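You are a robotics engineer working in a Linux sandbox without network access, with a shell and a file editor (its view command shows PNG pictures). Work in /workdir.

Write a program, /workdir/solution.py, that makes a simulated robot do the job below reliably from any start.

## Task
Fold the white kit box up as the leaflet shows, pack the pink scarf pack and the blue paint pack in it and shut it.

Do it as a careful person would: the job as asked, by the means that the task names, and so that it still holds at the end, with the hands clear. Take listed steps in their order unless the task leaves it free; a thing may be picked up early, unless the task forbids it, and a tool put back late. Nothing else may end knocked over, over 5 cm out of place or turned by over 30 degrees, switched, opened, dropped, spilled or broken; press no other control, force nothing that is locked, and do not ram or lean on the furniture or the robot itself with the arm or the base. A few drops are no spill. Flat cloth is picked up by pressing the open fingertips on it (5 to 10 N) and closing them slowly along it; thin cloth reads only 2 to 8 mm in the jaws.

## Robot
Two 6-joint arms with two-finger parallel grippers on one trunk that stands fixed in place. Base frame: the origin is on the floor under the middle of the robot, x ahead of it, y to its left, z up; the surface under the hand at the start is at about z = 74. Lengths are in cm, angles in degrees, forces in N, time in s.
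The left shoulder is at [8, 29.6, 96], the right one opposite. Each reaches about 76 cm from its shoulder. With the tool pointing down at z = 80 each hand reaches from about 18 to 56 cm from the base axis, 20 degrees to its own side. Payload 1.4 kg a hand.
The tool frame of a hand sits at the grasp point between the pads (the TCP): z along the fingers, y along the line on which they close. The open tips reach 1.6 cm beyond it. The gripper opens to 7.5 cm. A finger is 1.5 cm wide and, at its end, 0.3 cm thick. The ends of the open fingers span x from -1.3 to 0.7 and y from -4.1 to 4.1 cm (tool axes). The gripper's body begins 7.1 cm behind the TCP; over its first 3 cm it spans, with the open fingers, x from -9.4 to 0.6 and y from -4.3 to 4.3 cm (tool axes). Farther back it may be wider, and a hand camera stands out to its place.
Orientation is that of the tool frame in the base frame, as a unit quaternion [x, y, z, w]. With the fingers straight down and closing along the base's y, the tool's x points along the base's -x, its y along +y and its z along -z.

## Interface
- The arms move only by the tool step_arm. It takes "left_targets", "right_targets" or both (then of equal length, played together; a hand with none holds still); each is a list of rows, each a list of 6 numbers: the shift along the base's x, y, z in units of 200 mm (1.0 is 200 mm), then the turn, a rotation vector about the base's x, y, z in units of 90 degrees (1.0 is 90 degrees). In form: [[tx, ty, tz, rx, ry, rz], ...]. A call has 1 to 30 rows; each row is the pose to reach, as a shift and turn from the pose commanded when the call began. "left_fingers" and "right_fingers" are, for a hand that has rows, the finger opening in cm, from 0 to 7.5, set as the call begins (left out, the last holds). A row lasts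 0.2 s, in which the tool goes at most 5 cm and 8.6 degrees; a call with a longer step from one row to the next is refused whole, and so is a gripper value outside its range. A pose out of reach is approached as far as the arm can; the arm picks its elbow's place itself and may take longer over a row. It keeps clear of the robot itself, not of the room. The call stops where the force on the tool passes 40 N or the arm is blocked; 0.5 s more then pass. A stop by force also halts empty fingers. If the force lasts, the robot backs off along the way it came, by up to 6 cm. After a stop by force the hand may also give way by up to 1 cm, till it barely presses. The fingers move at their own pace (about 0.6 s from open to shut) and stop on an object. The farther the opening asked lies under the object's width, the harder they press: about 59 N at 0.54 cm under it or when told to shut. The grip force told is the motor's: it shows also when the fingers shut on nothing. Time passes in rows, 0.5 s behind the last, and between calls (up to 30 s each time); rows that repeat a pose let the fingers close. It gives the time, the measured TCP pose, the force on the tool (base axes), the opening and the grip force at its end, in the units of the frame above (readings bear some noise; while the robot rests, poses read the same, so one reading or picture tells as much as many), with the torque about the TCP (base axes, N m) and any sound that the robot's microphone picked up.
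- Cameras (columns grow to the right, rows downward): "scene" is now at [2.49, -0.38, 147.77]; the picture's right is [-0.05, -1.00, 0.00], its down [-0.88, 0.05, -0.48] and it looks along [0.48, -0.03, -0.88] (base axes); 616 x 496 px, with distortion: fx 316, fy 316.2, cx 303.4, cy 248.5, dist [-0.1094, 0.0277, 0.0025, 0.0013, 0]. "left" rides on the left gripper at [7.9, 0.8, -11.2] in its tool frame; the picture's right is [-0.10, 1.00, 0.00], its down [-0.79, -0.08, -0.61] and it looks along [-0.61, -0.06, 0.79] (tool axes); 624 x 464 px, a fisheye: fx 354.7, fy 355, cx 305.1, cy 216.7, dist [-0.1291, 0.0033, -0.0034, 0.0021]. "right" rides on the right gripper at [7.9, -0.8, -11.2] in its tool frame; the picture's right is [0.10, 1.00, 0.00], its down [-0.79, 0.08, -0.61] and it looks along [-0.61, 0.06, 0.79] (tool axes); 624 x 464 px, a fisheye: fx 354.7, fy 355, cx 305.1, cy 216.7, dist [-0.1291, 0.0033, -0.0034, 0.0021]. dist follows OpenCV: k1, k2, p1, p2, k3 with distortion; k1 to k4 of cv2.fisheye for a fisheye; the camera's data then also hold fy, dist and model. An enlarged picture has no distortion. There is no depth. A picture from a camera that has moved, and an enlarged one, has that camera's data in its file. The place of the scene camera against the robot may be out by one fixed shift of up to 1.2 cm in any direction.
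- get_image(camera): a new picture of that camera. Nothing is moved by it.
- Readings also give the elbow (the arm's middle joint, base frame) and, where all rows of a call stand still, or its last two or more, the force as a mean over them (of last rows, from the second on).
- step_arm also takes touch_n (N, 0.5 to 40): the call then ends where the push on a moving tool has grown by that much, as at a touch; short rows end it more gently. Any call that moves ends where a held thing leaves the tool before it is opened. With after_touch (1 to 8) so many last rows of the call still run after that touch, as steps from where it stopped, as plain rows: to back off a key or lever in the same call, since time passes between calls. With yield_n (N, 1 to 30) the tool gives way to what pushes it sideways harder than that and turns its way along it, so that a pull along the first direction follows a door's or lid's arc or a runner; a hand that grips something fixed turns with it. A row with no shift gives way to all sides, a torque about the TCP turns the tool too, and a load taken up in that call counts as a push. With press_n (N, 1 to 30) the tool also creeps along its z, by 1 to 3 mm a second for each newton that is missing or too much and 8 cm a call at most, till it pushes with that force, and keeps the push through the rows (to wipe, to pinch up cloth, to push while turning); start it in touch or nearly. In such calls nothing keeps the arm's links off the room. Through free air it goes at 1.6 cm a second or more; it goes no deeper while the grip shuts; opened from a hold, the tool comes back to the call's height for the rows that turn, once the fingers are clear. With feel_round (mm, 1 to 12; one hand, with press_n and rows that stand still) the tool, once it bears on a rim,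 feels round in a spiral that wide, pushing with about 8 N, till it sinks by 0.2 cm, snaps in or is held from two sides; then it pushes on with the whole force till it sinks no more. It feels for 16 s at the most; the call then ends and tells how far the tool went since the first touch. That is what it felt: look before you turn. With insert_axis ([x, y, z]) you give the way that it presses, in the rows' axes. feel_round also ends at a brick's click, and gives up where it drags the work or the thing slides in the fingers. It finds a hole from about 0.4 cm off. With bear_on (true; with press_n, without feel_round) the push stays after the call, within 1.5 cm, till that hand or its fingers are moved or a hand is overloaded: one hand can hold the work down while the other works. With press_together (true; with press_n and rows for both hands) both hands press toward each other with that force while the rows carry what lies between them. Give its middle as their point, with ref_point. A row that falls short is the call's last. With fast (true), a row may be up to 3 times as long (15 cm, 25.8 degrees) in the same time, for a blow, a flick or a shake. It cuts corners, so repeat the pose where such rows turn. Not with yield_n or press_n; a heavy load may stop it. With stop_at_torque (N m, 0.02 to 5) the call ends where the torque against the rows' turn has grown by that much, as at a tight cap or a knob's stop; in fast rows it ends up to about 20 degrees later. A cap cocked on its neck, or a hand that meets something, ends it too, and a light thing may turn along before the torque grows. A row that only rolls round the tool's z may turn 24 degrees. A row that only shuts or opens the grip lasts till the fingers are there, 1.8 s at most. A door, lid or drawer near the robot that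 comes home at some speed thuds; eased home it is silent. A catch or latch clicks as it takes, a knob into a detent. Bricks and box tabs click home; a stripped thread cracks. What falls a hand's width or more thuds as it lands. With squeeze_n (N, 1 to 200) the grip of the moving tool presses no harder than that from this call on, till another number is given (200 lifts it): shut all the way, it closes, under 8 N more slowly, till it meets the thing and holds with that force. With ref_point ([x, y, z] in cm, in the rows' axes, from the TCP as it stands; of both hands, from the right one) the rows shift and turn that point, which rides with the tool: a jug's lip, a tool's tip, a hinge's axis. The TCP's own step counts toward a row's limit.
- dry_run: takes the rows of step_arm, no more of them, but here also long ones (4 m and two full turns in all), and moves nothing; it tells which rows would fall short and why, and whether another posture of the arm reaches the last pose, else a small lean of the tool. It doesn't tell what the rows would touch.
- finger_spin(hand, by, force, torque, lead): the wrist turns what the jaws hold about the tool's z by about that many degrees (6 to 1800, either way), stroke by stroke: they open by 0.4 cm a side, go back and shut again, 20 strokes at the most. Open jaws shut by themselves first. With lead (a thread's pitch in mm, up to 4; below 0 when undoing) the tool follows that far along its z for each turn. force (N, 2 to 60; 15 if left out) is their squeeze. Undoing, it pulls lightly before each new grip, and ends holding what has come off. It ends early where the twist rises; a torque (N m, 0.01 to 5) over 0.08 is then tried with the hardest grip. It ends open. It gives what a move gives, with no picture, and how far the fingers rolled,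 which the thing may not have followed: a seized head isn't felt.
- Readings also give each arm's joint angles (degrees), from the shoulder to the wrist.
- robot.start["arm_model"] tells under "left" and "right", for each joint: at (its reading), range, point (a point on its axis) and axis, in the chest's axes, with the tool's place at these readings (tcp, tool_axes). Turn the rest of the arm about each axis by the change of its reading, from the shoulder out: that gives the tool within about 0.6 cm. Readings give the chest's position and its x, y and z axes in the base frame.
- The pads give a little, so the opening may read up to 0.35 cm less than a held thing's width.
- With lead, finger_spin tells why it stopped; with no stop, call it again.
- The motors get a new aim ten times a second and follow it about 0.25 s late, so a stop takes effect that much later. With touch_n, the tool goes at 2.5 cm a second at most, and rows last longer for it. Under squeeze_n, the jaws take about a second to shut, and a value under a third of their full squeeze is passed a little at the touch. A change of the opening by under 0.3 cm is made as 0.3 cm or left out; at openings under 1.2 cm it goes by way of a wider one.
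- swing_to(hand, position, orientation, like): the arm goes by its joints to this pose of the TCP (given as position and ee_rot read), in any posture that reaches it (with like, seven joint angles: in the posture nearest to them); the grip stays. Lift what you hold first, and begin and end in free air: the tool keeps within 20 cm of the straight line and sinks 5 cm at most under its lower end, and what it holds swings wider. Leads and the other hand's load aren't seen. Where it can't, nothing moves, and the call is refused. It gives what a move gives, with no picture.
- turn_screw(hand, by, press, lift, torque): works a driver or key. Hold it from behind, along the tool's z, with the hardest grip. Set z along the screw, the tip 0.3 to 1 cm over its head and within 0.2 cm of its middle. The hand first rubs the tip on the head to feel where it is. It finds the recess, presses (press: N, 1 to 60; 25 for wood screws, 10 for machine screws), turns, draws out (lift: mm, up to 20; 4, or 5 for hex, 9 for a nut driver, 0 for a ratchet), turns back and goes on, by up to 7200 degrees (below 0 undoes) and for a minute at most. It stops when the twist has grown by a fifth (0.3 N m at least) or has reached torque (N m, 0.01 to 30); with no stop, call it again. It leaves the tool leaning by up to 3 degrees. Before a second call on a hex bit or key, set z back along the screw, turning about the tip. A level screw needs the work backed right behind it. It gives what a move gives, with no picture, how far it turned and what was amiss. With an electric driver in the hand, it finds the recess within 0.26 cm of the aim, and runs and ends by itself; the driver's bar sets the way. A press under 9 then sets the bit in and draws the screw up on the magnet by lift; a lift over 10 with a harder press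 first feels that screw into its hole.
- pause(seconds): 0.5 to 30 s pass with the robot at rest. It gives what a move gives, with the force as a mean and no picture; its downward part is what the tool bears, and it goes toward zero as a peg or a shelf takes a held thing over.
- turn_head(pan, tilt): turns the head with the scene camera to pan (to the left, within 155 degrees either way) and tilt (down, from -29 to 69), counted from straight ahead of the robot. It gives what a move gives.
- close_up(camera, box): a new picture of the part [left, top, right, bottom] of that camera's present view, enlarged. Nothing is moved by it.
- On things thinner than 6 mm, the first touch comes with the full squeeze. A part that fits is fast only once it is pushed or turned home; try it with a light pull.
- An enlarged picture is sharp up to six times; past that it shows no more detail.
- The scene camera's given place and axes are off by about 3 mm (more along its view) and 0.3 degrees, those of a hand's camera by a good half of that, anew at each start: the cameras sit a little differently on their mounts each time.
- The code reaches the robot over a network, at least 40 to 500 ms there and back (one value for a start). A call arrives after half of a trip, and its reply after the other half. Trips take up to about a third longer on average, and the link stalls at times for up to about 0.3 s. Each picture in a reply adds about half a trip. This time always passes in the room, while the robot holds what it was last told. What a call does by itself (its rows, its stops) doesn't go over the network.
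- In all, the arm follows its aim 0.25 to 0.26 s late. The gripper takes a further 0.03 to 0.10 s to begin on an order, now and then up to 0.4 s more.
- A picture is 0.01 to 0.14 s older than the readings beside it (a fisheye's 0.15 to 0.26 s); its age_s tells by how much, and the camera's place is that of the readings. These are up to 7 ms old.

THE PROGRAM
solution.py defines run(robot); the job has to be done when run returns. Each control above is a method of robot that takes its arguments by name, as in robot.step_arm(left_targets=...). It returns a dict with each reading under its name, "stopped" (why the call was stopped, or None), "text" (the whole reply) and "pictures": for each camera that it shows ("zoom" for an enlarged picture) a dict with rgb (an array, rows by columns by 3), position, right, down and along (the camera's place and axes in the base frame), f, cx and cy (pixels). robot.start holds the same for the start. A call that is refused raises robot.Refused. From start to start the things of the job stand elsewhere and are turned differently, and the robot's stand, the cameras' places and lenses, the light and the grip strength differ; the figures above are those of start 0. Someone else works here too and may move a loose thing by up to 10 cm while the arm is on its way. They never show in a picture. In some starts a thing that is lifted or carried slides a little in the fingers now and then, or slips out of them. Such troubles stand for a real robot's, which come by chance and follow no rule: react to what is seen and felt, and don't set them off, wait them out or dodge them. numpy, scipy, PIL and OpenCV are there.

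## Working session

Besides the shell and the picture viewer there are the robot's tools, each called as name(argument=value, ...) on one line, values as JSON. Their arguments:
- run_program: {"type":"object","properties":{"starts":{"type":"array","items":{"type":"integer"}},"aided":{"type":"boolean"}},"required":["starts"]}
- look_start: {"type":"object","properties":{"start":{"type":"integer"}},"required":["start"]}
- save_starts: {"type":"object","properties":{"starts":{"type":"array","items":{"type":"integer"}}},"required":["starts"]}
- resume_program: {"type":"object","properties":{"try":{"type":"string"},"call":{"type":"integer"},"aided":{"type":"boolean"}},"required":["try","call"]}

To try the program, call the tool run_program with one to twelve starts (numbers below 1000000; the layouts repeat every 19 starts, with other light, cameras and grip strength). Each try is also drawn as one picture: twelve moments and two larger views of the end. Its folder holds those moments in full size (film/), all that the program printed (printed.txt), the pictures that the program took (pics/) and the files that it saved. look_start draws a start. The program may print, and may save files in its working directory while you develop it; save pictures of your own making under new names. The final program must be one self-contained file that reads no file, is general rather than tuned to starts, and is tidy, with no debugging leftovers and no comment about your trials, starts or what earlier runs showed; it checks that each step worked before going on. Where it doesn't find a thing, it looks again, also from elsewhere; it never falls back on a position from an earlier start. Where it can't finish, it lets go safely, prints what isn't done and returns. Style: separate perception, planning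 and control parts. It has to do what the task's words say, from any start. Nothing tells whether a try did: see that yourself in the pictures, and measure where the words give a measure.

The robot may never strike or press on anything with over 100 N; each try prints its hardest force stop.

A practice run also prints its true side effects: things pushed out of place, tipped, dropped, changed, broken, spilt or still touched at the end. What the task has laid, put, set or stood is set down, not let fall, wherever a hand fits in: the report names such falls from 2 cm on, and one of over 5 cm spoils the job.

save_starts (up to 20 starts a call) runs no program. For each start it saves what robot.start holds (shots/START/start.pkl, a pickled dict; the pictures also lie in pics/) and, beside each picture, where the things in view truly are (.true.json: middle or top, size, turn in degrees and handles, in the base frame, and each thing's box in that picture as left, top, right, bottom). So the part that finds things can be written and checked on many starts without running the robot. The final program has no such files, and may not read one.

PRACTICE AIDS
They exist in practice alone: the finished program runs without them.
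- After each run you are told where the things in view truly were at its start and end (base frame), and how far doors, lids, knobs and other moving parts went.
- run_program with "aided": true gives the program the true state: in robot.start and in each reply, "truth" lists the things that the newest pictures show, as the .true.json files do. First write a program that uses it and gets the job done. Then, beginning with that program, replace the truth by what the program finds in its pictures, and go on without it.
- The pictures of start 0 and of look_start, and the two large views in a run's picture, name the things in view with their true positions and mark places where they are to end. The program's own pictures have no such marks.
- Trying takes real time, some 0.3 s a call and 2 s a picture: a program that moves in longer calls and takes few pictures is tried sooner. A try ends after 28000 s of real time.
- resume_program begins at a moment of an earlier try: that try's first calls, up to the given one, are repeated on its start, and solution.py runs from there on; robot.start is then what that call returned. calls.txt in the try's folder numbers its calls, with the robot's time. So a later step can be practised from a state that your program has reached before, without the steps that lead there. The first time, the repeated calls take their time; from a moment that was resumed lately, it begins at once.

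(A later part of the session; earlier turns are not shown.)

```bash
cd /workdir; cat src/3_planning.py
```

```text
# ===================================================================================== planning

NO_FORCE = np.zeros(3)
# A pose puts the tool's point `at` on `point`; `force` is what the hand is to exert there.
Pose = namedtuple('Pose', 'point axes force at', defaults=(NO_FORCE, TIP))
PARK = {hand: Pose(np.array([28, 38. * sign, 98]), down(0, 10), at=np.zeros(3)) for hand, sign in SIGN.items()}
GOOD, FAIR = 8, 3.5        # ease of a pose: degrees to a joint's end, or eighths of a cm to an obstacle


def in_world(frame, pose):
    return Pose(frame.world(pose.point), frame.axes @ pose.axes, frame.axes @ pose.force, pose.at)


def in_frame(frame, pose):
    return Pose(frame.local(pose.point), frame.axes.T @ pose.axes, frame.axes.T @ pose.force, pose.at)


def raised(pose, height):
    return pose._replace(point=pose.point + height * Z)


def drawn_back(pose, distance):
    return pose._replace(point=pose.point - distance * pose.axes[:, 2])


def pushing(pose, force):
    return pose._replace(force=force)


def centred(pose):
    """The same pose, with its force borne by both fingertips."""
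    return Pose(pose.point + pose.axes @ (TIP - pose.at), pose.axes, pose.force)


def stacked(poses):
    """TCP places and axes of a list of poses."""
    return np.array([pose.point - pose.axes @ pose.at for pose in poses]), np.array([pose.axes for pose in poses])


class Way:
    """One way of doing a step: a hand, its key poses in the box frame and the points that must lie on the table."""

    def __init__(self, hand, poses, cost=0., feet=(), opening=7.5, **settings):
        self.hand, self.poses, self.cost, self.opening = hand, poses, cost, opening
        self.feet = np.reshape(feet, (-1, 3))
        self.helpers, self.limit = [], 30.           # the limit caps the ease that the poses alone would give
        vars(self).update(settings)

    def resembles(self, other):
        these, those = self.poses[-1], other.poses[-1]
        return self.hand == other.hand and norm(these.point - those.point) < 2 and abs(these.axes - those.axes).max() < .2


class Scene:
    """What is known of the table, the things on it and the arms' errors."""

    def __init__(self):
        self.table = self.box = self.leaflet = self.carried = None
        self.packs, self.packed = {}, {}           # still loose; packed, and given in the box's frame
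        self.locked = False                        # the front wall's tabs have clicked home
        self.errors = {hand: ArmError(hand) for hand in SIGN}
        self.failures = []                         # steps and ways that have failed with the box in its present place

    def loose_points(self, but=None):
        return np.concatenate([np.zeros((0, 3))] + [pack.rim() for name, pack in self.packs.items() if name != but])

    def joints(self, hand, tcp, axes):
        """Roughly the joint readings at these true poses."""
        return inverse(hand, tcp - self.errors[hand].shift, axes) - self.errors[hand].offset

    def ease(self, hand, tcp, axes, forces=NO_FORCE):
        """How far poses are from the joints' ends, the trunk, the table, the leaflet and being too soft."""
        q = self.joints(hand, tcp, axes)
        ease = np.array(joint_margin(q))
        within = ease > 0
        chain = forward(hand, q[within])
        centres = cover(chain)
        gap = fixture_gap(chain, centres)
        if self.leaflet:
            centres = centres + (tcp[within] - chain.tcp)[:, None]
            gap = np.minimum(gap, (self.leaflet.gap(centres) - COVER_RADII).min(-1))
        ease[within] = np.minimum(ease[within], 8 * gap)
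        if forces.any():
            command, lag = give(hand, q[within], forces[within])
            ease[within] = np.minimum.reduce([ease[within], GOOD + 3 + MOST_LAG - lag, 8 * trunk_gap(cover(forward(hand, command)))])
        return ease

    def rate(self, ways, places):
        """The ease of each way (columns) with the box at each place (rows of x, y, yaw)."""
        origins, turned = np.c_[places[:, :2], np.full(len(places), TABLE)], rot(Z, places[:, 2])
        ratings = np.tile([float(way.limit) for way in ways], (len(places), 1))
        for column, way in enumerate(ways):
            if len(way.feet):
                ratings[:, column] = np.minimum(way.limit, -8 * outside(self.table, placed(origins, turned, way.feet)).max(1))
        for hand, key in itertools.product(SIGN, range(max((len(way.poses) for way in ways), default=0))):
            columns = np.flatnonzero([way.hand == hand and key < len(way.poses) for way in ways])
            rows, picks = np.nonzero(ratings[:, columns] > 0)
            if len(rows):
                poses = [ways[column].poses[key] for column in columns]
                (tcp, axes), forces = stacked(poses), np.array([pose.force for pose in poses])
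                ease = self.ease(hand, origins[rows] + dot(turned[rows], tcp[picks, None]), turned[rows] @ axes[picks],
                                 dot(turned[rows], forces[picks, None]))
                ratings[rows, columns[picks]] = np.minimum(ratings[rows, columns[picks]], ease)
        return ratings

    def way_balls(self, ways, box):
        """The arm's balls at each key pose of these ways of one hand."""
        tcp, axes = stacked([pose for way in ways for pose in way.poses])
        q = self.errors[ways[0].hand].joints_for(box.world(tcp), box.axes @ axes)
        return balls(forward(ways[0].hand, q.reshape(len(ways), -1, 6)))

    def ranked(self, ways, box, least):
        """The ways that are easy enough with the box there, best first."""
        ease = self.rate(ways, np.array([[box.x, box.y, box.yaw]]))[0]
        for way, value in zip(ways, ease):
            way.ease = value
        return sorted((way for way in ways if way.ease >= least),
                      key=lambda way: way.cost - 2 * min(way.ease, 12) - .4 * min(way.ease, 25))

    def promising(self, step, ways, box):
        """Makes the ways dearer that have failed once with the box there, and drops those that have failed twice."""
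        failed = [way for name, way in self.failures if name == str(step) and box is self.box]
        faults = [sum(map(way.resembles, failed)) for way in ways]
        for way, count in zip(ways, faults):
            way.cost += 6 * count
        return [way for way, count in zip(ways, faults) if count < 2]

    def choose(self, step, box, least):
        """The best way of doing a step with the box there, with the other hand's parts in it; None if there is none."""
        loose, roles = self.loose_points(step.pack), {}

        def helper(way, batches, keys):
            taken = self.way_balls([way], box)[:, keys]
            for batch, wanted in batches:
                apart = np.flatnonzero(arm_gap(wanted, taken).min(1) > 1.5 + least / 8)
                if len(apart):
                    return batch[apart[0]]
            return None

        def batched(ways):
            ways = self.ranked(ways, box, least)[:900]
            return [(ways[k:k + 60], self.way_balls(ways[k:k + 60], box)) for k in range(0, len(ways), 60)]

        for way in self.ranked(self.promising(step, step.ways(self, box), box), box, least)[:20]:
            tcp, axes = stacked([in_world(box, pose) for pose in way.poses])
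            if hand_gap(tcp + axes @ TIP, axes, way.opening, loose).min() < .6:
                continue
            other = OTHER[way.hand]
            if other not in roles:
                roles[other] = [(batched(ways), keys) for ways, keys in step.roles(self, box, other)]
            way.helpers = [helper(way, *role) for role in roles[other]]
            if all(way.helpers):
                return way
        return None

    def room(self, box, places):
        """How far the box at these places keeps from the leaflet, the packs, the trunk and the table's border."""
        origins, turned = np.c_[places[:, :2], np.full(len(places), TABLE)], rot(Z, places[:, 2])
        rim = placed(origins, turned, box.local(box.rim()[::2]))
        middle = placed(origins, turned, np.array([[-6., 0, 0], [2, 0, 0]]))
        gaps = [-outside(self.table, middle).max(1) - 3, np.hypot(rim[..., 0], rim[..., 1]).min(1) - 13,
                np.maximum(rim[..., 0] - CHEST_FRONT, TABLE + 1.2 - rim[..., 2] + 2).min(1)]
        if self.leaflet:
            gaps.append(self.leaflet.gap(rim).min(1))
        for pack in self.packs.values():
            beside = abs(pack.local(rim)[..., :2]) - pack.size[:2] / 2
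            gaps.append(np.minimum(beside.max(-1).min(1), norm((origins - pack.origin)[:, :2]) - 12))
        return np.min(gaps, 0)

    def open_places(self, box):
        """Places to which the box can be slid in a straight line."""
        here = np.array([box.x, box.y, box.yaw])
        grid = np.array(list(itertools.product(range(24, 58, 2), range(-24, 26, 2), range(-60, 61, 6))), float)
        grid[:, 2] += box.yaw
        allowed = min(self.room(box, here[None])[0] - .2, .7)
        for share, least in ((1, 1.5), (.5, allowed), (.25, allowed), (.75, allowed), (.1, allowed)):
            parts = np.array_split(here + (grid - here) * share, len(grid) // 500 + 1)
            grid = grid[np.concatenate([self.room(box, part) for part in parts]) > least]
        return grid

    def better_place(self, agenda, slide, least):
        """A place for the box that allows the first of these (step, box) pairs and as many more as can be."""
        box = self.box
        places, here = self.open_places(box), np.array([box.x, box.y, box.yaw])
        grips = self.ranked(slide.ways(self, box), box, least)
        places = places[norm((places - here) * [1, 1, .3]) > 3]
        places = places[self.rate(grips, places).max(1, initial=0) >= least]
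        merit, count = np.zeros(len(places)), np.zeros(len(places))
        alive = np.arange(len(places))
        for number, (step, state) in enumerate(agenda):
            ways = step.ways(self, state)
            ease = self.rate(ways, places[alive])
            value = np.where(ease >= least + 1, np.minimum(ease, 20) - [way.cost / 2 for way in ways], -99)
            value = value.max(1, initial=-99)
            alive, value = alive[value > -99], value[value > -99]
            merit[alive] += value
            count[alive] = number + 1
            if not len(alive):
                break
        corners = placed(places * [1, 1, 0], rot(Z, places[:, 2]), np.c_[PANELS['base'].outline, np.zeros(4)])
        effort = .15 * norm((places - here) * [1, 1, .3]) + 1.5 * np.maximum(outside(self.table, corners).max(1), 0)
        order = np.argsort(effort - 100 * count - merit / np.maximum(count, 1))
        tried = []
        for place in places[order[count[order] > 0]]:
            if len(tried) < 30 and all(norm((place - other) * [1, 1, .3]) > 2.5 for other in tried):
                tried.append(place)
                way = slide.way_to(self, grips, place, least)
                if way and self.choose(agenda[0][0], box.at(*place), least):
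                    return way
        return None

    def route(self, hand, start, goal, opening, other, load=None):
        """Joint angles along a clear path between two postures, and the least room on it."""
        count = int(np.clip(abs(goal - start).max() / 6, 3, 60))
        share = np.linspace(0, 1, count + 1)[1:, None]
        tcp, axes = forward(hand, start + (goal - start) * share)[:2]
        bows = np.array(list(itertools.product((0, 5, 10, -5), SIGN[hand] * np.array([0, 8, 16]), (0, 3, 7, 13))))
        tcp = tcp + bows[:, None] * np.sin(np.pi * share) ** .7
        q = inverse(hand, tcp, np.broadcast_to(axes, tcp.shape + (3,)))
        chain = forward(hand, q)
        true_tcp, true_axes = forward(hand, q + self.errors[hand].offset)[:2]
        true_tcp = true_tcp + self.errors[hand].shift
        tips, centres = true_tcp + true_axes @ TIP, cover(chain)
        gaps = [joint_margin(q) / 4 + .5, fixture_gap(chain, centres) + .5, arm_gap(balls(chain), other) - 1,
                tips[..., 2] - TABLE - 1]
        if self.leaflet:
            gaps.append((self.leaflet.gap(centres + (true_tcp - chain.tcp)[..., None, :]) - COVER_RADII).min(-1) + .5)
        if self.box:
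            things = np.r_[self.box.rim(1.), self.loose_points(load and load.name)]
            gaps.append(hand_gap(tips, true_axes, opening, things) + .5)
            if load and len(things):
                beside = norm((things - tips[..., None, :])[..., :2]) - load.size[0] / 2 - 3
                gaps.append(np.maximum(beside, tips[..., None, 2] - things[:, 2] - .2).min(-1) + 1)
        room = np.nan_to_num(np.min(gaps, 0), nan=-9)
        wanted = np.minimum(3, 1.2 + 12 * np.minimum(share, 1 - share)[:, 0])
        best = (np.minimum(room - wanted, 0)[:, :-1].min(1) - .01 * abs(bows).sum(1)).argmax()
        return q[best], room[best, :-1].min()

    def viewpoints(self, hand, camera, count):
        """Varied poses from which a hand's camera (its place and axis in the tool frame) sees much of the blank."""
        random = np.random.default_rng(0)
        tips = random.uniform([22, -30, TABLE + 9], [62, 28, TABLE + 17], (3000, 3))
        bearings = atan(*(tips - shoulder(hand))[:, 1::-1].T)
        angles = random.uniform([-20, -50, -100], [45, 50, 100], (3000, 3))
        axes = down(bearings, angles[:, 0], angles[:, 1]) @ rot(Z, angles[:, 2])
        tcp = tips - axes @ TIP
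        rays = unit(self.box.world(RIM[RIM_CUT][::3]) - (tcp + axes @ camera[0])[:, None])
        seen = (dot(rays, (axes @ camera[1])[:, None]) > cos(42)).mean(1)
        usable = (self.ease(hand, tcp, axes) > 14) & (seen > .3)
        if self.leaflet:
            usable &= self.leaflet.gap(placed(tcp, axes, HAND_COVER)).min(1) > 7
        tips, axes, q, seen = tips[usable], axes[usable], inverse(hand, tcp, axes)[usable], seen[usable]
        if len(q) < count:
            return []
        features = q * [2, 2, 1.5, 1, 1, .5]
        chosen = [int(seen.argmax())]
        while len(chosen) < count:
            chosen.append(int((norm(features[:, None] - features[chosen]).min(1) * np.sqrt(seen)).argmax()))
        tour = chosen[:1]
        while len(tour) < count:
            tour.append(min(set(chosen) - set(tour), key=lambda k: abs(q[k] - q[tour[-1]]).max()))
        return [Pose(tips[k], axes[k]) for k in tour]
```

```bash
cd /workdir; cat src/1_model.py
```

```text
"""Folds a mailer box up from its flat blank, packs two packs into it and shuts it.

The file has five parts: models, perception, planning, control and the steps of the job.
Lengths are in cm, angles in degrees and forces in N.  The box frame has its origin on the table
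under the middle of the box's base; its axes are u (toward the front wall), v and z (up).
"""
import itertools
from collections import Counter, namedtuple
from contextlib import suppress

import cv2
import numpy as np
from scipy import ndimage
from scipy.optimize import least_squares, minimize
from scipy.spatial.transform import Rotation


class Trouble(Exception):
    """The job cannot be finished."""


class Retry(Exception):
    """A step has to be planned anew from a fresh look."""


# ======================================================================================= models

X, Y, Z = np.eye(3)
TABLE = 74.0
SIGN = {'left': 1, 'right': -1}
OTHER = {'left': 'right', 'right': 'left'}


def dot(a, b):
    return (a * b).sum(-1)


def norm(v):
    return np.linalg.norm(v, axis=-1)


def unit(v):
    return v / (norm(v)[..., None] + 1e-12)


def sin(angle):
    return np.sin(np.radians(angle))


def cos(angle):
    return np.cos(np.radians(angle))


def atan(y, x):
    return np.degrees(np.arctan2(y, x))


def wrap(angle):
    return (angle + 180) % 360 - 180


def heading(angle):
    """Level unit vector(s) at this angle from the first axis."""
    return np.stack([cos(angle), sin(angle), np.zeros(np.shape(angle))], -1)


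def rising(angle):
    """Unit vector in the box's u-z plane, at this angle above u."""
    return np.array([cos(angle), 0, sin(angle)])


def rot(axis, angle):
    """Matrix (or stack of matrices) of a turn about a unit axis."""
    x, y, z = axis
    skew = np.array([[0, -z, y], [z, 0, -x], [-y, x, 0.]])
    angle = np.asarray(angle)[..., None, None]
    return np.eye(3) + sin(angle) * skew + (1 - cos(angle)) * (skew @ skew)


def turn(vector):
    return Rotation.from_rotvec(np.radians(vector)).as_matrix()


def turn_vector(matrix):
    return np.degrees(Rotation.from_matrix(matrix).as_rotvec())


def down(yaw=0., pitch=0., roll=0.):
    """Tool pointing down, its body toward the heading yaw; pitch tips the fingers that way."""
    return rot(Z, yaw) @ rot(X, roll) @ rot(Y, -pitch) @ np.diag([-1., 1, -1])


def half_planes(outline):
    """Outward normals and offsets of the convex hull of points in the plane."""
    hull = cv2.convexHull(np.float32(outline))[:, 0].astype(float)
    along = unit(np.roll(hull, -1, 0) - hull)
    normals = np.c_[along[:, 1], -along[:, 0]]
    return normals, dot(normals, hull)


def outside(planes, points):
    """How far points lie outside a convex outline; below zero inside it."""
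    normals, offsets = planes
    return (points[..., :2] @ normals.T - offsets).max(-1)


# ---------------------------------------------------------------------------------------- arms

TIP = np.array([0, 0, 1.6])
WRIST = np.array([-4.4, 0, -16.63])
UPPER_ARM, FOREARM, FOREARM_BEND, WRIST_LINK = 26.4, 25.23, 103.77, 7.4
JOINT_MIN = np.array([-148, -88, 2, -88, 2, -118.])
JOINT_MAX = np.array([173, 118, 175, 88, 178, 118.])
JOINT_STIFFNESS = np.array([80, 80, 80, 10, 10, 10.])        # N m per radian
MOST_LAG = 12.7                                              # cm that the TCP may be behind its command
LINK_MASS = np.array([1.5, 1.0, 0.45, 0.9])
CHEST_FRONT, CHEST_Z, CHEST_HALF = 15.3, 82.55, 2.8

Chain = namedtuple('Chain', 'tcp axes joints joint_axes')


def shoulder(hand):
    return np.array([6, 30. * SIGN[hand], 96])


def inverse(hand, tcp, axes):
    """Joint angles for tool poses; NaN where a pose is out of reach."""
    sign, wrist = SIGN[hand], tcp + axes @ WRIST - shoulder(hand)
    azimuth = atan(wrist[..., 1], wrist[..., 0])
    out, across = heading(azimuth), heading(azimuth + 90)
    x, z = axes[..., 0], axes[..., 2]
    sideways = dot(z, across)
    link = unit(z - sideways[..., None] * across)
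    link_angle = (atan(link[..., 2], dot(link, out)) + 270) % 360 - 270
    far = dot(wrist, out) - 2 - WRIST_LINK * dot(link, out)
    high = wrist[..., 2] - WRIST_LINK * link[..., 2]
    span = np.hypot(far, high)
    opening = (span ** 2 + UPPER_ARM ** 2 - FOREARM ** 2) / (2 * span * UPPER_ARM)
    beyond = (span > UPPER_ARM + FOREARM + .7) | (span < 5)
    upper = atan(high, far) + np.degrees(np.arccos(np.where(beyond, np.nan, np.clip(opening, -1, 1))))
    q2 = 90 - upper
    q3 = FOREARM_BEND - q2 - atan(high - UPPER_ARM * sin(upper), far - UPPER_ARM * cos(upper))
    normal = np.cross(across, link)
    return np.stack([-sign * azimuth, q2, q3, 90 - q2 - q3 - link_angle,
                     90 + sign * np.degrees(np.arcsin(np.clip(sideways, -1, 1))),
                     -sign * atan(dot(x, np.cross(z, normal)), dot(x, normal))], -1)


def forward(hand, q):
    """Tool pose, joint places and joint axes for joint angles."""
    sign = SIGN[hand]
    out, across = heading(-sign * q[..., 0]), heading(90 - sign * q[..., 0])
    q2, q3, q4, q5, q6 = (q[..., k, None] for k in range(1, 6))

    def toward(elevation):
        return out * cos(elevation) + Z * sin(elevation)

    root = shoulder(hand) + 2 * out
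    elbow = root + UPPER_ARM * toward(90 - q2)
    bend = elbow + FOREARM * toward(FOREARM_BEND - q2 - q3)
    link = toward(90 - q2 - q3 - q4)
    wrist, normal = bend + WRIST_LINK * link, np.cross(link, across)
    z = link * cos(q5 - 90) + across * sign * sin(q5 - 90)
    x = -normal * cos(q6) + np.cross(z, normal) * sign * sin(q6)
    axes = np.stack([x, np.cross(z, x), z], -1)
    return Chain(wrist - axes @ WRIST, axes,
                 np.stack([root - 2 * out, root, elbow, bend, wrist, wrist], -2),
                 np.stack([-sign * Z + 0 * out, across, across, across, sign * normal, -sign * z], -2))


def joint_margin(q):
    """Degrees to the nearest joint's end, or eighths of a cm to the end of the arm's reach."""
    stretch = (UPPER_ARM + FOREARM) * (1 - cos((q[..., 2] + 90 - FOREARM_BEND) / 2))
    return np.nan_to_num(np.minimum(np.minimum(q - JOINT_MIN, JOINT_MAX - q).min(-1), 8 * stretch), nan=-50)


def give(hand, q, force, at=TIP):
    """The joint angles to command so that the tool's point `at` exerts a force, and the lag that this calls for."""
    chain = forward(hand, q)
    levers = np.cross(chain.joint_axes, ((chain.tcp + chain.axes @ at)[..., None, :] - chain.joints) / 100)
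    angles = np.degrees(dot(levers, force[..., None, :]) / JOINT_STIFFNESS)
    lag = norm(forward(hand, q + angles).tcp - chain.tcp)
    return q + angles * (MOST_LAG / np.maximum(lag, MOST_LAG))[..., None], lag


def gravity_torque(hand, q):
    chain = forward(hand, q)
    joints = chain.joints
    centres = np.concatenate([(joints[..., 1:4, :] + joints[..., 2:5, :]) / 2,
                              joints[..., 4:5, :] + 6 * chain.axes[..., None, :, 2]], -2)
    moments = np.cross((centres[..., None, :, :] - joints[..., None, :]) / 100, -9.81 * LINK_MASS[:, None] * Z)
    borne = np.arange(4) >= np.minimum(np.arange(6) - 1, 3)[:, None]
    return dot((moments * borne[..., None]).sum(-2), chain.joint_axes)


def both_sides(balls):
    return np.array([(x, sign * y, z, r) for x, y, z, r in balls for sign in ((1, -1) if y else (1,))])


# Balls (x, y, z, radius) that cover the open hand, for keeping off the trunk and the leaflet.
HAND_COVER = both_sides([(-1.33, 2.95, -2.48, 3.49), (-8.07, 4.64, -6.13, 2.85), (-.33, 4.69, -5.47, 2.64),
                         (.15, 3.85, 1.25, 1.43), (-4.5, 3.6, -10, 3.57), (8.69, 0, -12.13, 2.5),
                         (5.69, 0, -11.8, 2.1)])
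COVER_RADII = np.r_[HAND_COVER[:, 3], 4.14, 4.14, 5.56, 3.6, 3.6, 3.6, 4.5]
HAND_CORNERS = both_sides([(-9.4, 4.3, -7.1, 0), (.6, 4.3, -7.1, 0), (10, 2, -10.5, 0)])[:, :3]
# Closer fitting balls of the forearm, the wrist link and the hand, for keeping the arms apart.
FOREARM_BALLS = both_sides([(2.3, 0, 1.1, 3.3), (-.5, 0, -2.2, 4.6), (-1, 0, -8.2, 4.8), (-.7, 0, -16.2, 3.2),
                            (0, 0, -23.4, 5.2), (.3, 0, 1.7, 3.4)])
WRIST_BALLS = both_sides([(-.6, 0, -1.3, 3.9), (.1, 0, .9, 3.2), (-7.1, 0, .9, 2.9), (-6.9, 0, -1.9, 2.9)])
HAND_BALLS = both_sides([(8.6, 0, -12, 1.8), (4.5, 0, -12, 1.5), (-4.3, 0, -12.6, 2.8), (-9.2, 3.2, -7, 1.3),
                         (-4.6, 3.3, -8.3, 1.4), (0, 3.7, -7.3, 1.2), (-.3, 0, 0, 1), (-2, 0, -3.5, 1.8)])
BALL_RADII = np.r_[FOREARM_BALLS[:, 3], WRIST_BALLS[:, 3], HAND_BALLS[:, 3]]


def placed(origin, axes, points):
    return origin[..., None, :] + points[..., :3] @ np.swapaxes(axes, -1, -2)


def cover(chain):
    elbow, bend, wrist = (chain.joints[..., k, :] for k in (2, 3, 4))
    links = [wrist, (bend + wrist) / 2] + [bend + (elbow - bend) * k / 4 for k in range(5)]
    return np.concatenate([placed(chain.tcp, chain.axes, HAND_COVER), np.stack(links, -2)], -2)


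def balls(chain):
    parts, across = [placed(chain.tcp, chain.axes, HAND_BALLS)], chain.joint_axes[..., 1, :]
    for k, link in ((4, WRIST_BALLS), (3, FOREARM_BALLS)):
        along = unit(chain.joints[..., k, :] - chain.joints[..., k - 1, :])
        parts.insert(0, placed(chain.joints[..., k, :], np.stack([np.cross(across, along), across, along], -1), link))
    return np.concatenate(parts, -2)


def arm_gap(these, those):
    """Room between two arms, given by their balls."""
    gaps = norm(these[..., :, None, :] - those[..., None, :, :]) - BALL_RADII[:, None] - BALL_RADII
    return gaps.min((-1, -2))


def trunk_gap(centres):
    """Room between an arm's cover and the trunk."""
    x, y, z = np.moveaxis(centres, -1, 0)
    chest = np.hypot(np.maximum(x - CHEST_FRONT, 0), np.maximum(abs(z - CHEST_Z) - CHEST_HALF, 0))
    shoulders = np.sqrt((x - 6.6) ** 2 + (abs(y) - 30) ** 2 + (z - 96) ** 2) - 5
    return (np.minimum(chest, shoulders) - COVER_RADII).min(-1)


def fixture_gap(chain, centres):
    """Room between an arm (with its cover) and the trunk, and under the arm and the hand's body."""
    lowest = np.minimum((centres[..., 2] - COVER_RADII)[..., len(HAND_COVER):].min(-1),
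                        placed(chain.tcp, chain.axes, HAND_CORNERS)[..., 2].min(-1))
    return np.minimum(trunk_gap(centres), lowest - TABLE)


def hand_gap(tip, axes, opening, points):
    """Room between a hand (wedge-shaped fingers, body and camera) and the nearest of the points."""
    if not len(points):
        return np.full(tip.shape[:-1], 99.)
    local = (points - tip[..., None, :]) @ axes
    x, y, back = local[..., 0], abs(local[..., 1]) - np.asarray(opening)[..., None] / 2, -local[..., 2]
    finger = np.maximum.reduce([x - .7, -.68 * (x + .5 + 1.05 * back), -y, y - np.clip(.3 + .28 * back, .3, 2.3),
                                -back, back - 8.7])
    body = np.maximum.reduce([abs(x + 4.6) - 6, abs(local[..., 1]) - 5, 8.7 - back, back - 22])
    camera = norm(local - [8.3, 0, -13.6]) - 2.6
    return np.minimum.reduce([finger, body, camera]).min(-1)


class ArmError:
    """How the true pose of a tool differs from its readings: joint offsets, sag and a shift."""
    SAG = np.array([0, .05, .15, .35, 1.2, 0])                 # degrees per N m
    SPREAD = np.r_[[2] * 6, .01, .05, .07, .2, .4, .01, 1.2, 1.2, .4, .3, .3, [.15] * 3, [.2] * 3]

    def __init__(self, hand, values=np.zeros(len(SPREAD))):
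        self.hand = hand
        self.offset, self.sag, self.shift, tilt, self.camera_shift, camera_turn = np.split(values, [6, 12, 15, 17, 20])
        self.tilt, self.camera_turn = turn(np.r_[tilt, 0]), turn(camera_turn)

    def bend(self, q):
        return self.offset + (self.SAG + self.sag) * gravity_torque(self.hand, q)

    def true_pose(self, q):
        tcp, axes = forward(self.hand, q + self.bend(q))[:2]
        return self.tilt @ (tcp - TABLE * Z) + TABLE * Z + self.shift, self.tilt @ axes

    def joints_for(self, tcp, axes):
        q = inverse(self.hand, (tcp - self.shift - TABLE * Z) @ self.tilt + TABLE * Z, self.tilt.T @ axes)
        return q - self.bend(q)


# -------------------------------------------------------------------------------------- things

CARD = 0.25
CREASE = 28                # N cm that it takes to bend a long crease
HALF_DEPTH, HALF_WIDTH, WALL, WALL_TOP, LID = 8.15, 8.65, 5.11, 0.67, 15.3

Panel = namedtuple('Panel', 'parent hinge away outline')


def mirrored(half):
    return half + [(u, -v) for u, v in half[::-1]]


def blank_panels():
    """Panels of the flat blank: a point of each one's crease, its heading from there and its outline."""
    panels = {
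        'base': Panel(None, (0, 0), 0, mirrored([(8.15, 8.65), (-8.15, 8.65)])),
        'front wall': Panel('base', (8.15, 0), 0, mirrored([(13.26, 8.73), (8.15, 8.73)])),
        'wall top': Panel('front wall', (13.26, 0), 0, mirrored([(13.93, 8.28), (13.26, 8.32)])),
        'inner wall': Panel('wall top', (13.93, 0), 0, mirrored(
            [(18.76, 2.93), (19.06, 3.12), (19.06, 6.18), (18.76, 6.37), (18.76, 7.99), (13.93, 8.28)])),
        'back wall': Panel('base', (-8.15, 0), 180, mirrored([(-8.15, 8.6), (-13.26, 8.6)])),
        'lid': Panel('back wall', (-13.26, 0), 180, mirrored([(-13.26, 8.2), (-28.56, 8.2)])),
        'flap': Panel('lid', (-28.56, 0), 180, mirrored([(-28.56, 7.62), (-32.73, 6.45)]))}
    half = {
        'side': Panel('base', (0, 8.65), 90, [(7.82, 8.65), (7.82, 13.63), (-7.82, 13.63), (-7.82, 8.65)]),
        'front ear': Panel('side', (7.82, 0), 0,
                           [(13.8, 8.88), (13.8, 12.45), (11.84, 13.45), (7.82, 13.45), (7.82, 8.88)]),
        'back ear': Panel('side', (-7.82, 0), 180,
                          [(-7.82, 8.9), (-7.82, 13.45), (-11.6, 13.45), (-13.57, 12.48), (-13.57, 8.9)]),
        'wing': Panel('lid', (-22, 8.2), 90, [(-13.82, 8.2), (-13.98, 8.98), (-14.55, 9.83), (-15.46, 10.67),
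                                              (-16.86, 11.55), (-18.55, 12.37), (-26.17, 12.37), (-27.8, 8.2)])}
    for (side, sign), (name, (parent, (u, v), away, outline)) in itertools.product(SIDES.items(), half.items()):
        panels[f'{side} {name}'] = Panel(f'{side} {parent}' if parent in half else parent, (u, sign * v), sign * away,
                                         [(a, sign * b) for a, b in outline[::sign]])
    return panels


SIDES = {'right': 1, 'left': -1}
PANELS = blank_panels()
NAMES = list(PANELS)
PLANES = [half_planes(panel.outline) for panel in PANELS.values()]
LOCKED = {'front wall': 90, 'wall top': 90, 'inner wall': 90, 'right front ear': 90, 'left front ear': 90}
TABS = 2
FRONT_EARS = [NAMES.index(f'{side} front ear') for side in SIDES]


def carried_by(name):
    """Numbers of the panels that turn with a crease."""
    return [NAMES.index(name)] + [k for child in NAMES if PANELS[child].parent == name for k in carried_by(child)]


def blank_rims(step=0.4):
    """Points along the panels' rims: place, outward direction, panel number and whether the rim is cut."""
    places, outward, numbers = [], [], []
    for number, panel in enumerate(PANELS.values()):
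        corners = np.c_[panel.outline, np.full(len(panel.outline), CARD / 2)]
        for a, b in zip(corners, np.roll(corners, -1, 0)):
            count = int(norm(b - a) / step)
            places += [a + (b - a) * (k + .5) / count for k in range(count)]
            outward += [np.cross(unit(b - a), Z)] * count
            numbers += [number] * count
    places, outward, numbers = np.array(places), np.array(outward), np.array(numbers)
    joined = [(outside(planes, places + .04 * outward) < 0) & (numbers != k) for k, planes in enumerate(PLANES)]
    return places, outward, numbers, ~np.any(joined, 0)


RIM, RIM_OUTWARD, RIM_PANEL, RIM_CUT = blank_rims()


class Placed:
    """Something that stands on the table."""

    def __init__(self, x, y, yaw):
        self.x, self.y, self.yaw = x, y, yaw
        self.origin, self.axes = np.array([x, y, TABLE]), rot(Z, yaw)

    def world(self, points):
        return self.origin + np.asarray(points) @ self.axes.T

    def local(self, points):
        return (points - self.origin) @ self.axes


class Box(Placed):
    """The box: where it stands and how far each crease is folded."""

    def __init__(self, x, y, yaw, angles=None):
        super().__init__(x, y, yaw)
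        self.angles = {name: 0. for name in NAMES} | (angles or {})

    def __getitem__(self, name):
        return self.angles[name]

    def at(self, x, y, yaw):
        return Box(x, y, yaw, self.angles)

    def folded(self, angles):
        return Box(self.x, self.y, self.yaw, self.angles | angles)

    def frames(self):
        """For each panel, the turn and shift that take it from the flat blank to its place."""
        frames = {None: (self.axes, self.origin)}
        for name, panel in PANELS.items():
            fold, hinge = rot(heading(panel.away - 90), self[name]), np.r_[panel.hinge, CARD / 2]
            axes, origin = frames[panel.parent]
            frames[name] = axes @ fold, axes @ (hinge - fold @ hinge) + origin
        return np.array([frames[name][0] for name in NAMES]), np.array([frames[name][1] for name in NAMES])

    def rim(self, above=-1., without=()):
        """Points along the rims that stand at least so high above the table, without those of some panels."""
        axes, origins = self.frames()
        points = (dot(axes[RIM_PANEL], RIM[:, None]) + origins[RIM_PANEL])[::2]
        return points[(points[:, 2] > TABLE + above) & ~np.isin(RIM_PANEL[::2], without)]

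    def outlines(self):
        return [placed(origin, axes, np.c_[panel.outline, np.full(len(panel.outline), CARD / 2)])
                for panel, axes, origin in zip(PANELS.values(), *self.frames())]


def curl(box):
    """How far the inner wall is turned against the front wall."""
    return box['wall top'] + box['inner wall']


PACK_SIZES = {'pink scarf pack': np.array([11.5, 4.8, 2.0]), 'blue paint pack': np.array([11.0, 4.0, 1.8])}


class Pack(Placed):
    """A pack that lies flat, its long side along its first axis."""

    def __init__(self, name, x, y, yaw, floor=0.):
        super().__init__(x, y, yaw)
        self.name, self.size, self.floor = name, PACK_SIZES[name], floor

    def corners(self):
        return self.world(np.array(list(itertools.product((-.5, .5), (-.5, .5), (0, 1)))) * self.size + self.floor * Z)

    def rim(self):
        grid = np.array(list(itertools.product(np.linspace(-.5, .5, 11), (-.5, 0, .5), (.4, 1))))
        return self.world(grid * self.size + self.floor * Z)


def packs_apart(pack, other):
    return outside(half_planes(other.corners()[:, :2]), pack.rim()).min() > .3


def well_packed(pack, slack):
    """Whether a pack, given in the box's frame, leaves room for the flap, the wings and the back wall."""
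    u, v, _ = pack.corners().T
    return u.min() > -7.4 - slack and u.max() < 6.3 + slack and abs(v).max() < 7.2 + slack


def in_one_half(pack):
    """Whether a pack, given in the box's frame, leaves the other half of the box free."""
    u, v, _ = pack.corners().T
    return u.max() < -.2 or u.min() > -.4 or v.max() < .3 or v.min() > -.3


class Leaflet(Placed):
    """The leaflet's board; its origin is the middle of its lower edge, and it leans back along its first axis."""
    WIDTH, DEPTH, HEIGHT = 42., 13.6, 26.5

    def face(self, across, up):
        """Points of the board, by their place across it and their share of its height."""
        across, up = np.broadcast_arrays(across, up)
        return np.stack([up * self.DEPTH, across, up * self.HEIGHT], -1)

    def outline(self):
        return self.world(self.face(np.array([-.5, .5, .5, -.5]) * self.WIDTH, np.array([0, 0, 1, 1])))

    def gap(self, points):
        back, across, up = np.moveaxis(self.local(points), -1, 0)
        front = (up * self.DEPTH - back * self.HEIGHT) / np.hypot(self.DEPTH, self.HEIGHT)
        return np.maximum.reduce([front, abs(across) - self.WIDTH / 2, up - self.HEIGHT])
```

```bash
cd /workdir; cat tools/lg.py; cat tools/overlay.py; cat tools/dev.py; python3 tools/lg.py 091_start0
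```

```text
#!/usr/bin/env python3
"""lg.py RUN [from] [to]: compact step log;  lg.py RUN t N: trace of the step that starts at call N"""
import sys,re,glob
run=glob.glob(f'/workdir/runs/{sys.argv[1]}*')
for r in sorted(run):
    L=open(r+'/log.txt').read().splitlines()
    if len(sys.argv)>2 and sys.argv[2]=='t':
        i=next(k for k,l in enumerate(L) if re.match(rf'\[{sys.argv[3]}\] \d+s >',l))
        for l in L[i:]:
            print(re.sub(r' +',' ',l)[:150])
            if re.match(r'\[\d+\] \d+s +=',l): break
        continue
    a,b=(int(sys.argv[2]) if len(sys.argv)>2 else 0),(int(sys.argv[3]) if len(sys.argv)>3 else 99999);n=0;out='';print('==',r[14:]);last=None;reach=0
    for l in L:
        m=re.match(r'\[(\d+)\] \d+s (>|   =:|prepared:) (.*)',l)
        if l.startswith('      '): continue
        if m: n=int(m[1])
        if not a<=n<=b: continue
        if m and m[2]=='>':
            t=m[3]
            for x,y in (('fold the ',''),(' the ',' '),('flip=','f'),('pitch=','p'),('lead=','l'),('right ','R '),('left ','L '),("'flip': ",'f'),("'pitch': ",'p'),("'v': ",'v')): t=t.replace(x,y)
            out+=f'\n{n} '+re.sub(r' at=\(.*?\)','',t).strip();reach=0
        elif m:
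            p=re.match(r'at \((.*?)\)(?: err \((.*?)\))?(.*)',m[3]);P=[float(v) for v in p[1].split()];E=[float(v) for v in (p[2] or '0 0 0').split()]
            moved=last is None or max(abs(P[0]-last[0]),abs(P[1]-last[1]),.3*abs(P[2]-last[2]))>.9
            if moved: last=P
            out+=' =>'+(' @(%.0f %.0f %.0f)'%tuple(P) if moved else '')+(f' ERR({p[2]})' if max(abs(E[0]),abs(E[1]),.4*abs(E[2]))>.8 else '')
            for k,e,t in re.findall(r'(\w+)=(-?\d+)(?:/(-?\d+))?',p[3]):
                if t and abs(int(e))<5 and abs(int(t))<5: continue
                out+=f' {k}={e}' if not t else f' {k}={t}' if abs(int(e)-int(t))<3 else f' {k}={e}/{t}'
        elif 'out of reach' in l and '!!' in l:
            reach+=1
            if reach==1: out+=' !reach['+l.split('(')[-1][-35:]+']'
        elif 'STOP' in l: out+=' !STOP'+l.split(']')[0].strip()+']'+l.split('):')[-1][:32]
        elif 'heard' in l: out+=' '+l.split('!!')[1][:40]
        elif 'PRINT' in l: out+=' !!'+l.split('PRINT')[1].split(':',1)[-1].replace('; looking again','')[:70]
        elif 'cal ' in l or 'leaflet (' in l or 'pack (' in l: pass
        else: out+='\n'+l[:160]
    print(out.strip())


# ---- development overlay
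import pickle, time, traceback, base64
np.set_printoptions(precision=2, suppress=True, linewidth=200)
LOG = []
def log(*a):
    LOG.append(' '.join(str(x) for x in a))
    open('log.txt', 'a').write(LOG[-1] + '\n')
TRUE = {}
def tname(n): return n.replace('white kit box ', '').replace('lid flap', 'flap').replace('lid wing', 'wing')
def short(n): return ''.join(w[0] for w in n.split()).upper()
def fmt(x, n=1): return '(' + ' '.join(f'{v:.{n}f}' for v in x) + ')'
def note(reply):
    for t in reply.get('truth') or []:
        TRUE[tname(t['name'])] = dict(t, call=DEV['n'])
DEV = dict(n=0, t=time.time(), old={}, job=None, trace=False)
_call = Arms.call
def call(self, control, **k):
    r = _call(self, control, **k); DEV['n'] += 1; note(r)
    if r.get('stopped'): log(f"   [{DEV['n']}] STOP", r['stopped'][:70])
    for l in r['text'].splitlines():
        if l.startswith('heard') or 'out of reach' in l: log(f"   [{DEV['n']}] !!", l[:100])
    if control in ('step_arm', 'swing_to') and DEV['trace'] and self.scene.box:
        for h in SIGN:
            if h + '_targets' in k and len(k[h + '_targets']) < 20 or k.get('hand') == h:
                b = self.scene.box; p = self.pose(h); q = self.joints(h); qc = inverse(h, *DEV['cmd'][h]) if 'cmd' in DEV else q
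                w = self.opening(h); t = [b.local(p.point + s * w / 2 * p.axes[:, 1]) for s in (-1, 1)]
                A = {n: v['now'] for n, v in sorted(TRUE.items()) if 'now' in v}
                ch = {n: v for n, v in A.items() if abs(v - DEV['old'].get(n, 0)) > 1.5}; DEV['old'].update(ch)
                tb = TRUE.get('white kit box')
                log(f"      [{DEV['n']}] {h[0]}", fmt(t[0]) + fmt(t[1]) if w > .6 else fmt((t[0] + t[1]) / 2) + f'w{w:.2f}',
                    'F', fmt(np.array(r[h + '_contact_force']) @ b.axes, 0),
                    'box ' + fmt(b.local(np.array(tb['centre']))) + f" {wrap(tb['yaw'] - 90 - b.yaw):.0f}" if tb else '',
                    ' '.join(f'{short(n)}={v:.0f}' for n, v in ch.items()))
    return r
Arms.call = call
def report(job, tag):
    b = job.scene.box; tb = TRUE.get('white kit box'); s = f"[{DEV['n']}] {time.time() - DEV['t']:.0f}s {tag}: at {fmt([b.x, b.y, b.yaw])}"
    if tb: s += f" err {fmt([b.x - tb['centre'][0], b.y - tb['centre'][1], wrap(b.yaw + 90 - tb['yaw'])])}"
    for n in NAMES[1:]:
        t = TRUE.get(n, {}).get('now'); key = 'rep' + n; old = DEV.get(key, (0, 0))
        if abs(b[n] - old[0]) > 2.5 or t is not None and (abs(t - old[1]) > 2.5 or abs(t - b[n]) > 6 and TRUE[n]['call'] > DEV['n'] - 2):
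            s += f" {short(n)}={b[n]:.0f}" + (f"/{t:.0f}" if t is not None else ''); DEV[key] = (b[n], t or 0)
    log(s)
def dump(job):
    s = job.scene; P = lambda p: (p.x, p.y, p.yaw)
    return dict(n=DEV['n'], box=(*P(s.box), s.box.angles), table=s.table, leaflet=s.leaflet and P(s.leaflet), locked=s.locked,
                packs={n: (*P(p), p.floor) for n, p in s.packs.items()}, packed={n: (*P(p), p.floor) for n, p in s.packed.items()},
                errors={h: vars(e) for h, e in s.errors.items()}, correction=job.eyes.correction, white=job.eyes.white,
                heard=job.arms.heard, tries=dict(job.tries), true=dict(TRUE))
def restore(job, d):
    s = job.scene; s.box = Box(*d['box']); s.table = d['table']; s.leaflet = d['leaflet'] and Leaflet(*d['leaflet']); s.locked = d['locked']
    s.packs = {n: Pack(n, *v) for n, v in d['packs'].items()}; s.packed = {n: Pack(n, *v) for n, v in d['packed'].items()}
    for h in SIGN: vars(s.errors[h]).update(d['errors'][h])
    job.eyes.correction, job.eyes.white, job.arms.heard = d['correction'], d['white'], d['heard']
    job.arms.parked = dict.fromkeys(SIGN, True); DEV['n'] = d['n']; TRUE.update(d['true'])
STATES = {}
def save(job):
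    STATES[DEV['n']] = pickle.loads(pickle.dumps(dump(job))); pickle.dump(STATES, open('states.pkl', 'wb'))
_attempt = Job.attempt
def attempt(self, step, way):
    save(self)
    if CONFIG.get('stop') and CONFIG['stop'] in str(step) or sum(self.tries.values()) > CONFIG.get('steps', 999): raise Trouble('dev stop')
    s = getattr(way, 'straddle', None)
    info = {k: v for k, v in vars(way).items() if k in ('flip', 'pitch', 'lead', 'v', 'grasp')}
    if s: info = dict(flip=s.flip, pitch=s.pitch, at=fmt(s.origin[:2]))
    if hasattr(way, 'path'): info = dict(to=fmt(way.path[-1]), grip=fmt(way.poses[0].point), w=way.opening)
    h = (way.helpers or [None])[0]
    log(f"[{DEV['n']}] {time.time() - DEV['t']:.0f}s > {step} {way.hand} e{way.ease:.0f} c{way.cost:.0f}", ' '.join(f'{k}={v}' for k, v in info.items()),
        (f"| {vars(h.fork)}" if hasattr(h, 'fork') else f"| hold {fmt(h.poses[0].point[:2], 0)}") + f' e{h.ease:.0f} c{h.cost:.0f}' + ''.join(f' press {fmt(g.poses[0].point[:2])} z{fmt(g.poses[0].axes[:, 2])} x{fmt(g.poses[0].axes[:, 0])} e{g.ease:.0f} c{g.cost:.0f}' for g in way.helpers[1:]) if h else '')
    DEV['trace'] = True
    try: _attempt(self, step, way)
    finally: DEV['trace'] = False
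    report(self, '   =')
    if CONFIG.get('cheat'):
        s = self.scene
        s.box = s.box.folded({n: TRUE[n]['now'] for n in NAMES[1:] if n in TRUE and not (s.locked and n in LOCKED)})
Job.attempt = attempt
LOOKS = []
_look = Eyes.look
def look(self, box, doubts=()):
    zoom, views = self.zoom, []
    self.zoom = lambda *a, **k: views.append(zoom(*a, **k)) or views[-1]
    try: _look(self, box, doubts)
    finally:
        del self.zoom
        b = self.scene.box
        LOOKS.append(dict(n=DEV['n'], hashes=[int(v.picture['rgb'].sum()) for v in views], before=(box.x, box.y, box.yaw, box.angles), doubts=doubts,
                          after=(b.x, b.y, b.yaw, b.angles), true=dict(TRUE), arms=views[-1].arms, correction=self.correction,
                          white=self.white['scene'], locked=self.scene.locked))
        pickle.dump(LOOKS, open('looks.pkl', 'wb'))
Eyes.look = look
_prepare = Job.prepare
def prepare(self):
    DEV['job'] = self
    if CONFIG.get('state'):
        restore(self, pickle.loads(base64.b64decode(CONFIG['state']))); self.eyes.whole()
        if CONFIG.get('look'): self.eyes.look(self.scene.box)
    else: _prepare(self)
    report(self, 'prepared'); s = self.scene
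    for n, p in [('leaflet', s.leaflet)] + list(s.packs.items()):
        t = next((v for k, v in TRUE.items() if n in k), None)
        log('  ', n, p and fmt([p.x, p.y, p.yaw]), t and (t.get('centre'), t.get('yaw')))
Job.prepare = prepare
_fit_arm = fit_arm
def fit_arm(hand, sightings):
    e, m = _fit_arm(hand, sightings)
    if len(sightings) > 7: log('   cal', hand, len(sightings), 'misfit', fmt(m), 'off', fmt(e.offset), 'shift', fmt(e.shift, 2))
    return e, m
def print(*a): log('   PRINT', *a)
_run = run
def run(robot):
    import builtins
    note(robot.start)
    try: _run(robot)
    except Exception: log(traceback.format_exc()[-1200:])
    if DEV['job'] and DEV['job'].scene.box: save(DEV['job'])
    builtins.print('\n'.join(l[:200] for l in LOG if not l.startswith('      '))[-CONFIG.get('tail', 600):])
import glob,json,pickle,time,sys,os
from PIL import Image
for f in sorted(glob.glob('/workdir/src/[0-9]_*.py')): exec(compile(open(f).read(),f,'exec'))
np.set_printoptions(precision=2,suppress=True,linewidth=200)
def load(png):
    p=json.load(open(png[:-4]+'.json'));p['rgb']=np.array(Image.open(png).convert('RGB'));return p
def truth_of(k):
    T={}
    for f in glob.glob(f'/workdir/shots/{k}/pics/*.true.json'):
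        t=json.load(open(f));t=t if isinstance(t,list) else t['things']
        T.update({x['name']:x for x in t})
    return T
def draw(view,box,scale=1):
    im=cv2.resize(view.picture['rgb'],None,fx=scale,fy=scale,interpolation=cv2.INTER_CUBIC);e=Edges(view,box)
    for p,a,x in zip(e.pixels,e.agreement(),e.expected() if len(e.points) else []):
        if x or abs(a)>.3: cv2.circle(im,tuple(int(v) for v in (p+.5)*scale),1,(0,200,0) if a>.3 else (255,0,0),-1)
    return im
def poly(im,view,P,col=(255,255,0),scale=1): cv2.polylines(im,[np.int32((view.project(P)+.5)*scale)],True,col,1)
def sheet(ims,cols,out='/tmp/m.png',scale=1):
    h=max(i.shape[0] for i in ims);w=max(i.shape[1] for i in ims);S=np.zeros((h*-(-len(ims)//cols),w*cols,3),np.uint8)
    for k,i in enumerate(ims): S[k//cols*h:k//cols*h+i.shape[0],k%cols*w:k%cols*w+i.shape[1]]=i
    Image.fromarray(cv2.resize(S,None,fx=scale,fy=scale,interpolation=cv2.INTER_AREA)).save(out)
def short(n): return ''.join(w[0] for w in n.split()).upper()
def looks_of(run):
    run='/workdir/runs/'+run;L=pickle.load(open(run+'/looks.pkl','rb'))
    if not os.path.exists(run+'/hash.pkl'):
        pickle.dump({int(np.array(Image.open(f).convert('RGB')).sum()):f for f in glob.glob(run+'/pics/*zoom.png')},open(run+'/hash.pkl','wb'))
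    H=pickle.load(open(run+'/hash.pkl','rb'))
    for l in L: l['png']=H.get(l['hashes'][-1]);l['run']=run[14:]
    return [l for l in L if l['png']]
def view_of(l):
    v=View(load(l['png']),l['arms'],l['white']);v.shift(l['correction'],v.position);return v
def true_box(l): return Box(*l['after'][:3],{n:l['true'][n]['now'] if n in l['true'] else l['after'][3][n] for n in NAMES[1:]})
def scene_of(run,n):
    d=pickle.load(open(f'/workdir/runs/{run}/states.pkl','rb'))[n];s=Scene()
    s.box=Box(*d['box']);s.table=d['table'];s.leaflet=d['leaflet'] and Leaflet(*d['leaflet']);s.locked=d['locked']
    s.packs={n:Pack(n,*v) for n,v in d['packs'].items()};s.packed={n:Pack(n,*v) for n,v in d['packed'].items()}
    for h in SIGN: vars(s.errors[h]).update(d['errors'][h])
    return s
== 091_start0
=> @(36 -6 29)
71 lift R side R e17 c0 f1 p0 =>
83 lift R side R e17 c0 f1 p0 => RS=20
95 R side up R e23 c0 f1 p0 !STOP[103] the held thing left the tool; t !! the right fingers read 0.00 cm => @(38 -8 28) RS=15
112 lift R side R e17 c0 f1 p0 => RS=34
125 R side up R e23 c0 f1 p0 => RS=70
140 crease R side R e13 c0 f1 p0 => RS=86 RFE=-9 RBE=-9
160 slide box L e30 c0 to=(38.0 -2.0 45.7) grip=(0.0 8.8 2.9) w=3.5 => @(38 -2 44)
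170 lift L side R e17 c0 f-1 p0 => LS=12
182 lift L side R e17 c0 f-1 p0 => @(37 -2 45) LS=25/28
194 L side up R e23 c0 f-1 p0 => LS=83/80
208 crease L side R e13 c0 f-1 p0 => LS=85 LFE=-6 LBE=-6
227 L back ear in R e23 c4 f-1 p0 l0 | hold (16 6) e19 c2 => LBE=62
243 crease L back ear L e29 c7 f-1 p15 l0 | hold (-21 -6) e21 c10 => LBE=89
259 lift wall top L e17 c4 f1 p5 => WT=23/15
271 R front ear in L e30 c0 f1 p0 l0 | hold (-16 -6) e22 c4 => RFE=62
287 crease R front ear L e30 c0 f1 p0 l0 | hold (-16 -6) e22 c4 => RFE=89
303 L front ear in L e27 c22 f-1 p30 l40 | hold (-16 -6) e22 c4 => LFE=62
319 crease L front ear L e30 c7 f-1 p15 l0 | hold (-16 -6) e21 c4 => LFE=88
335 slide box L e30 c0 to=(42.0 -2.0 50.3) grip=(0.0 8.8 2.9) w=3.5 => @(42 -2 50)
345 R back ear in L e26 c12 f1 p0 l40 | hold (-26 -6) e20 c14 => RBE=61
361 crease R back ear L e26 c0 f1 p0 l0 | hold (-21 -6) e18 c4 => RBE=89
377 slide box R e23 c2 to=(32.0 -2.0 67.5) grip=(-4.0 -8.8 2.9) w=3.5 => @(32 -2 67) WT=23/15
387 raise front wall L e20 c8 f1 p10 | hold (-2 2) e17 c8 !! the left fingers read 0.00 cm => FW=10 WT=19/15
407 raise front wall L e20 c14 f1 p10 | hold (-2 2) e17 c8 !! the left fingers read 0.00 cm =>
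425 raise front wall L e20 c20 f1 p25 | hold (-2 -2) e18 c5 => FW=38 WT=45/41
448 roll front wall over L e30 c0 f1 p0 | hold (-2 2) e16 c8  heard: click, click => FW=90 WT=90/81 IW=90/98 RS=89 LS=89
472 press front wall's tabs home L e20 c0 => WT=63/86 IW=62/93
487 pack pink scarf pack L e24 c-4 grasp=[180, 0, 0] => WT=63/86 IW=62/93
504 draw blue paint pack nearer L e28 c-18 => WT=63/86 IW=62/93
516 pack blue paint pack L e17 c-4 grasp=[180, 0, 0] => WT=63/86 IW=62/93
533 lift flap R e13 c9 f-1 p-10 => WT=63/86 IW=62/93 F=23
545 flap up R e14 c9 f-1 p-15 => WT=63/86 IW=62/93 F=71
559 lift L wing R e9 c2 f-1 p0 => WT=63/86 IW=62/93
571 lift L wing R e9 c2 f-1 p0 => WT=63/86 IW=62/93 LW=8/2
583 lift L wing R e9 c2 f-1 p0 => WT=63/86 IW=62/93 LW=17/6
595 lift L wing R e9 c2 f-1 p0 => WT=63/86 IW=62/93 LW=26
607 L wing up R e8 c4 f-1 p-5 !STOP[614] the held thing left the tool; t => WT=63/86 IW=62/93 LW=71
624 slide box L e30 c0 to=(46.0 10.0 55.6) grip=(7.8 0.0 3.4) w=3.5 => @(46 10 56) WT=63/84 IW=62/95
636 lift R wing R e18 c0 f1 p0 => WT=63/84 IW=62/95
650 lift R wing R e18 c0 f1 p0 => WT=63/84 IW=62/95 RW=11/14
664 lift R wing R e18 c0 f1 p0 => WT=63/84 IW=62/95 RW=31
678 R wing up R e23 c0 f1 p0 => WT=63/84 IW=62/95 RW=69
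694 crease R wing R e18 c0 f1 p0 => WT=63/85 IW=62/95 RW=90
717 crease L wing R e17 c0 f-1 p0 => WT=63/85 IW=62/95 LW=88
739 slide box L e30 c0 to=(44.0 12.0 63.7) grip=(0.0 8.7 2.9) w=3.5 => @(44 12 63) WT=63/85 IW=62/95
751 raise lid R e9 c16 f1 p30 v=-3 | {f1, p0, v0} e25 c0 => WT=63/84 IW=62/96 BW=19
769 shut lid R e30 c0 f1 p0 v=0 | {f1, p10, v2} e24 c8 !STOP[785] the held thing left the tool; t => WT=63/83 IW=62/96 BW=96/88 L=81/95 F=88/85 RBE=86/90 LBE=122/88 !! The box is folded, packed and shut.
```

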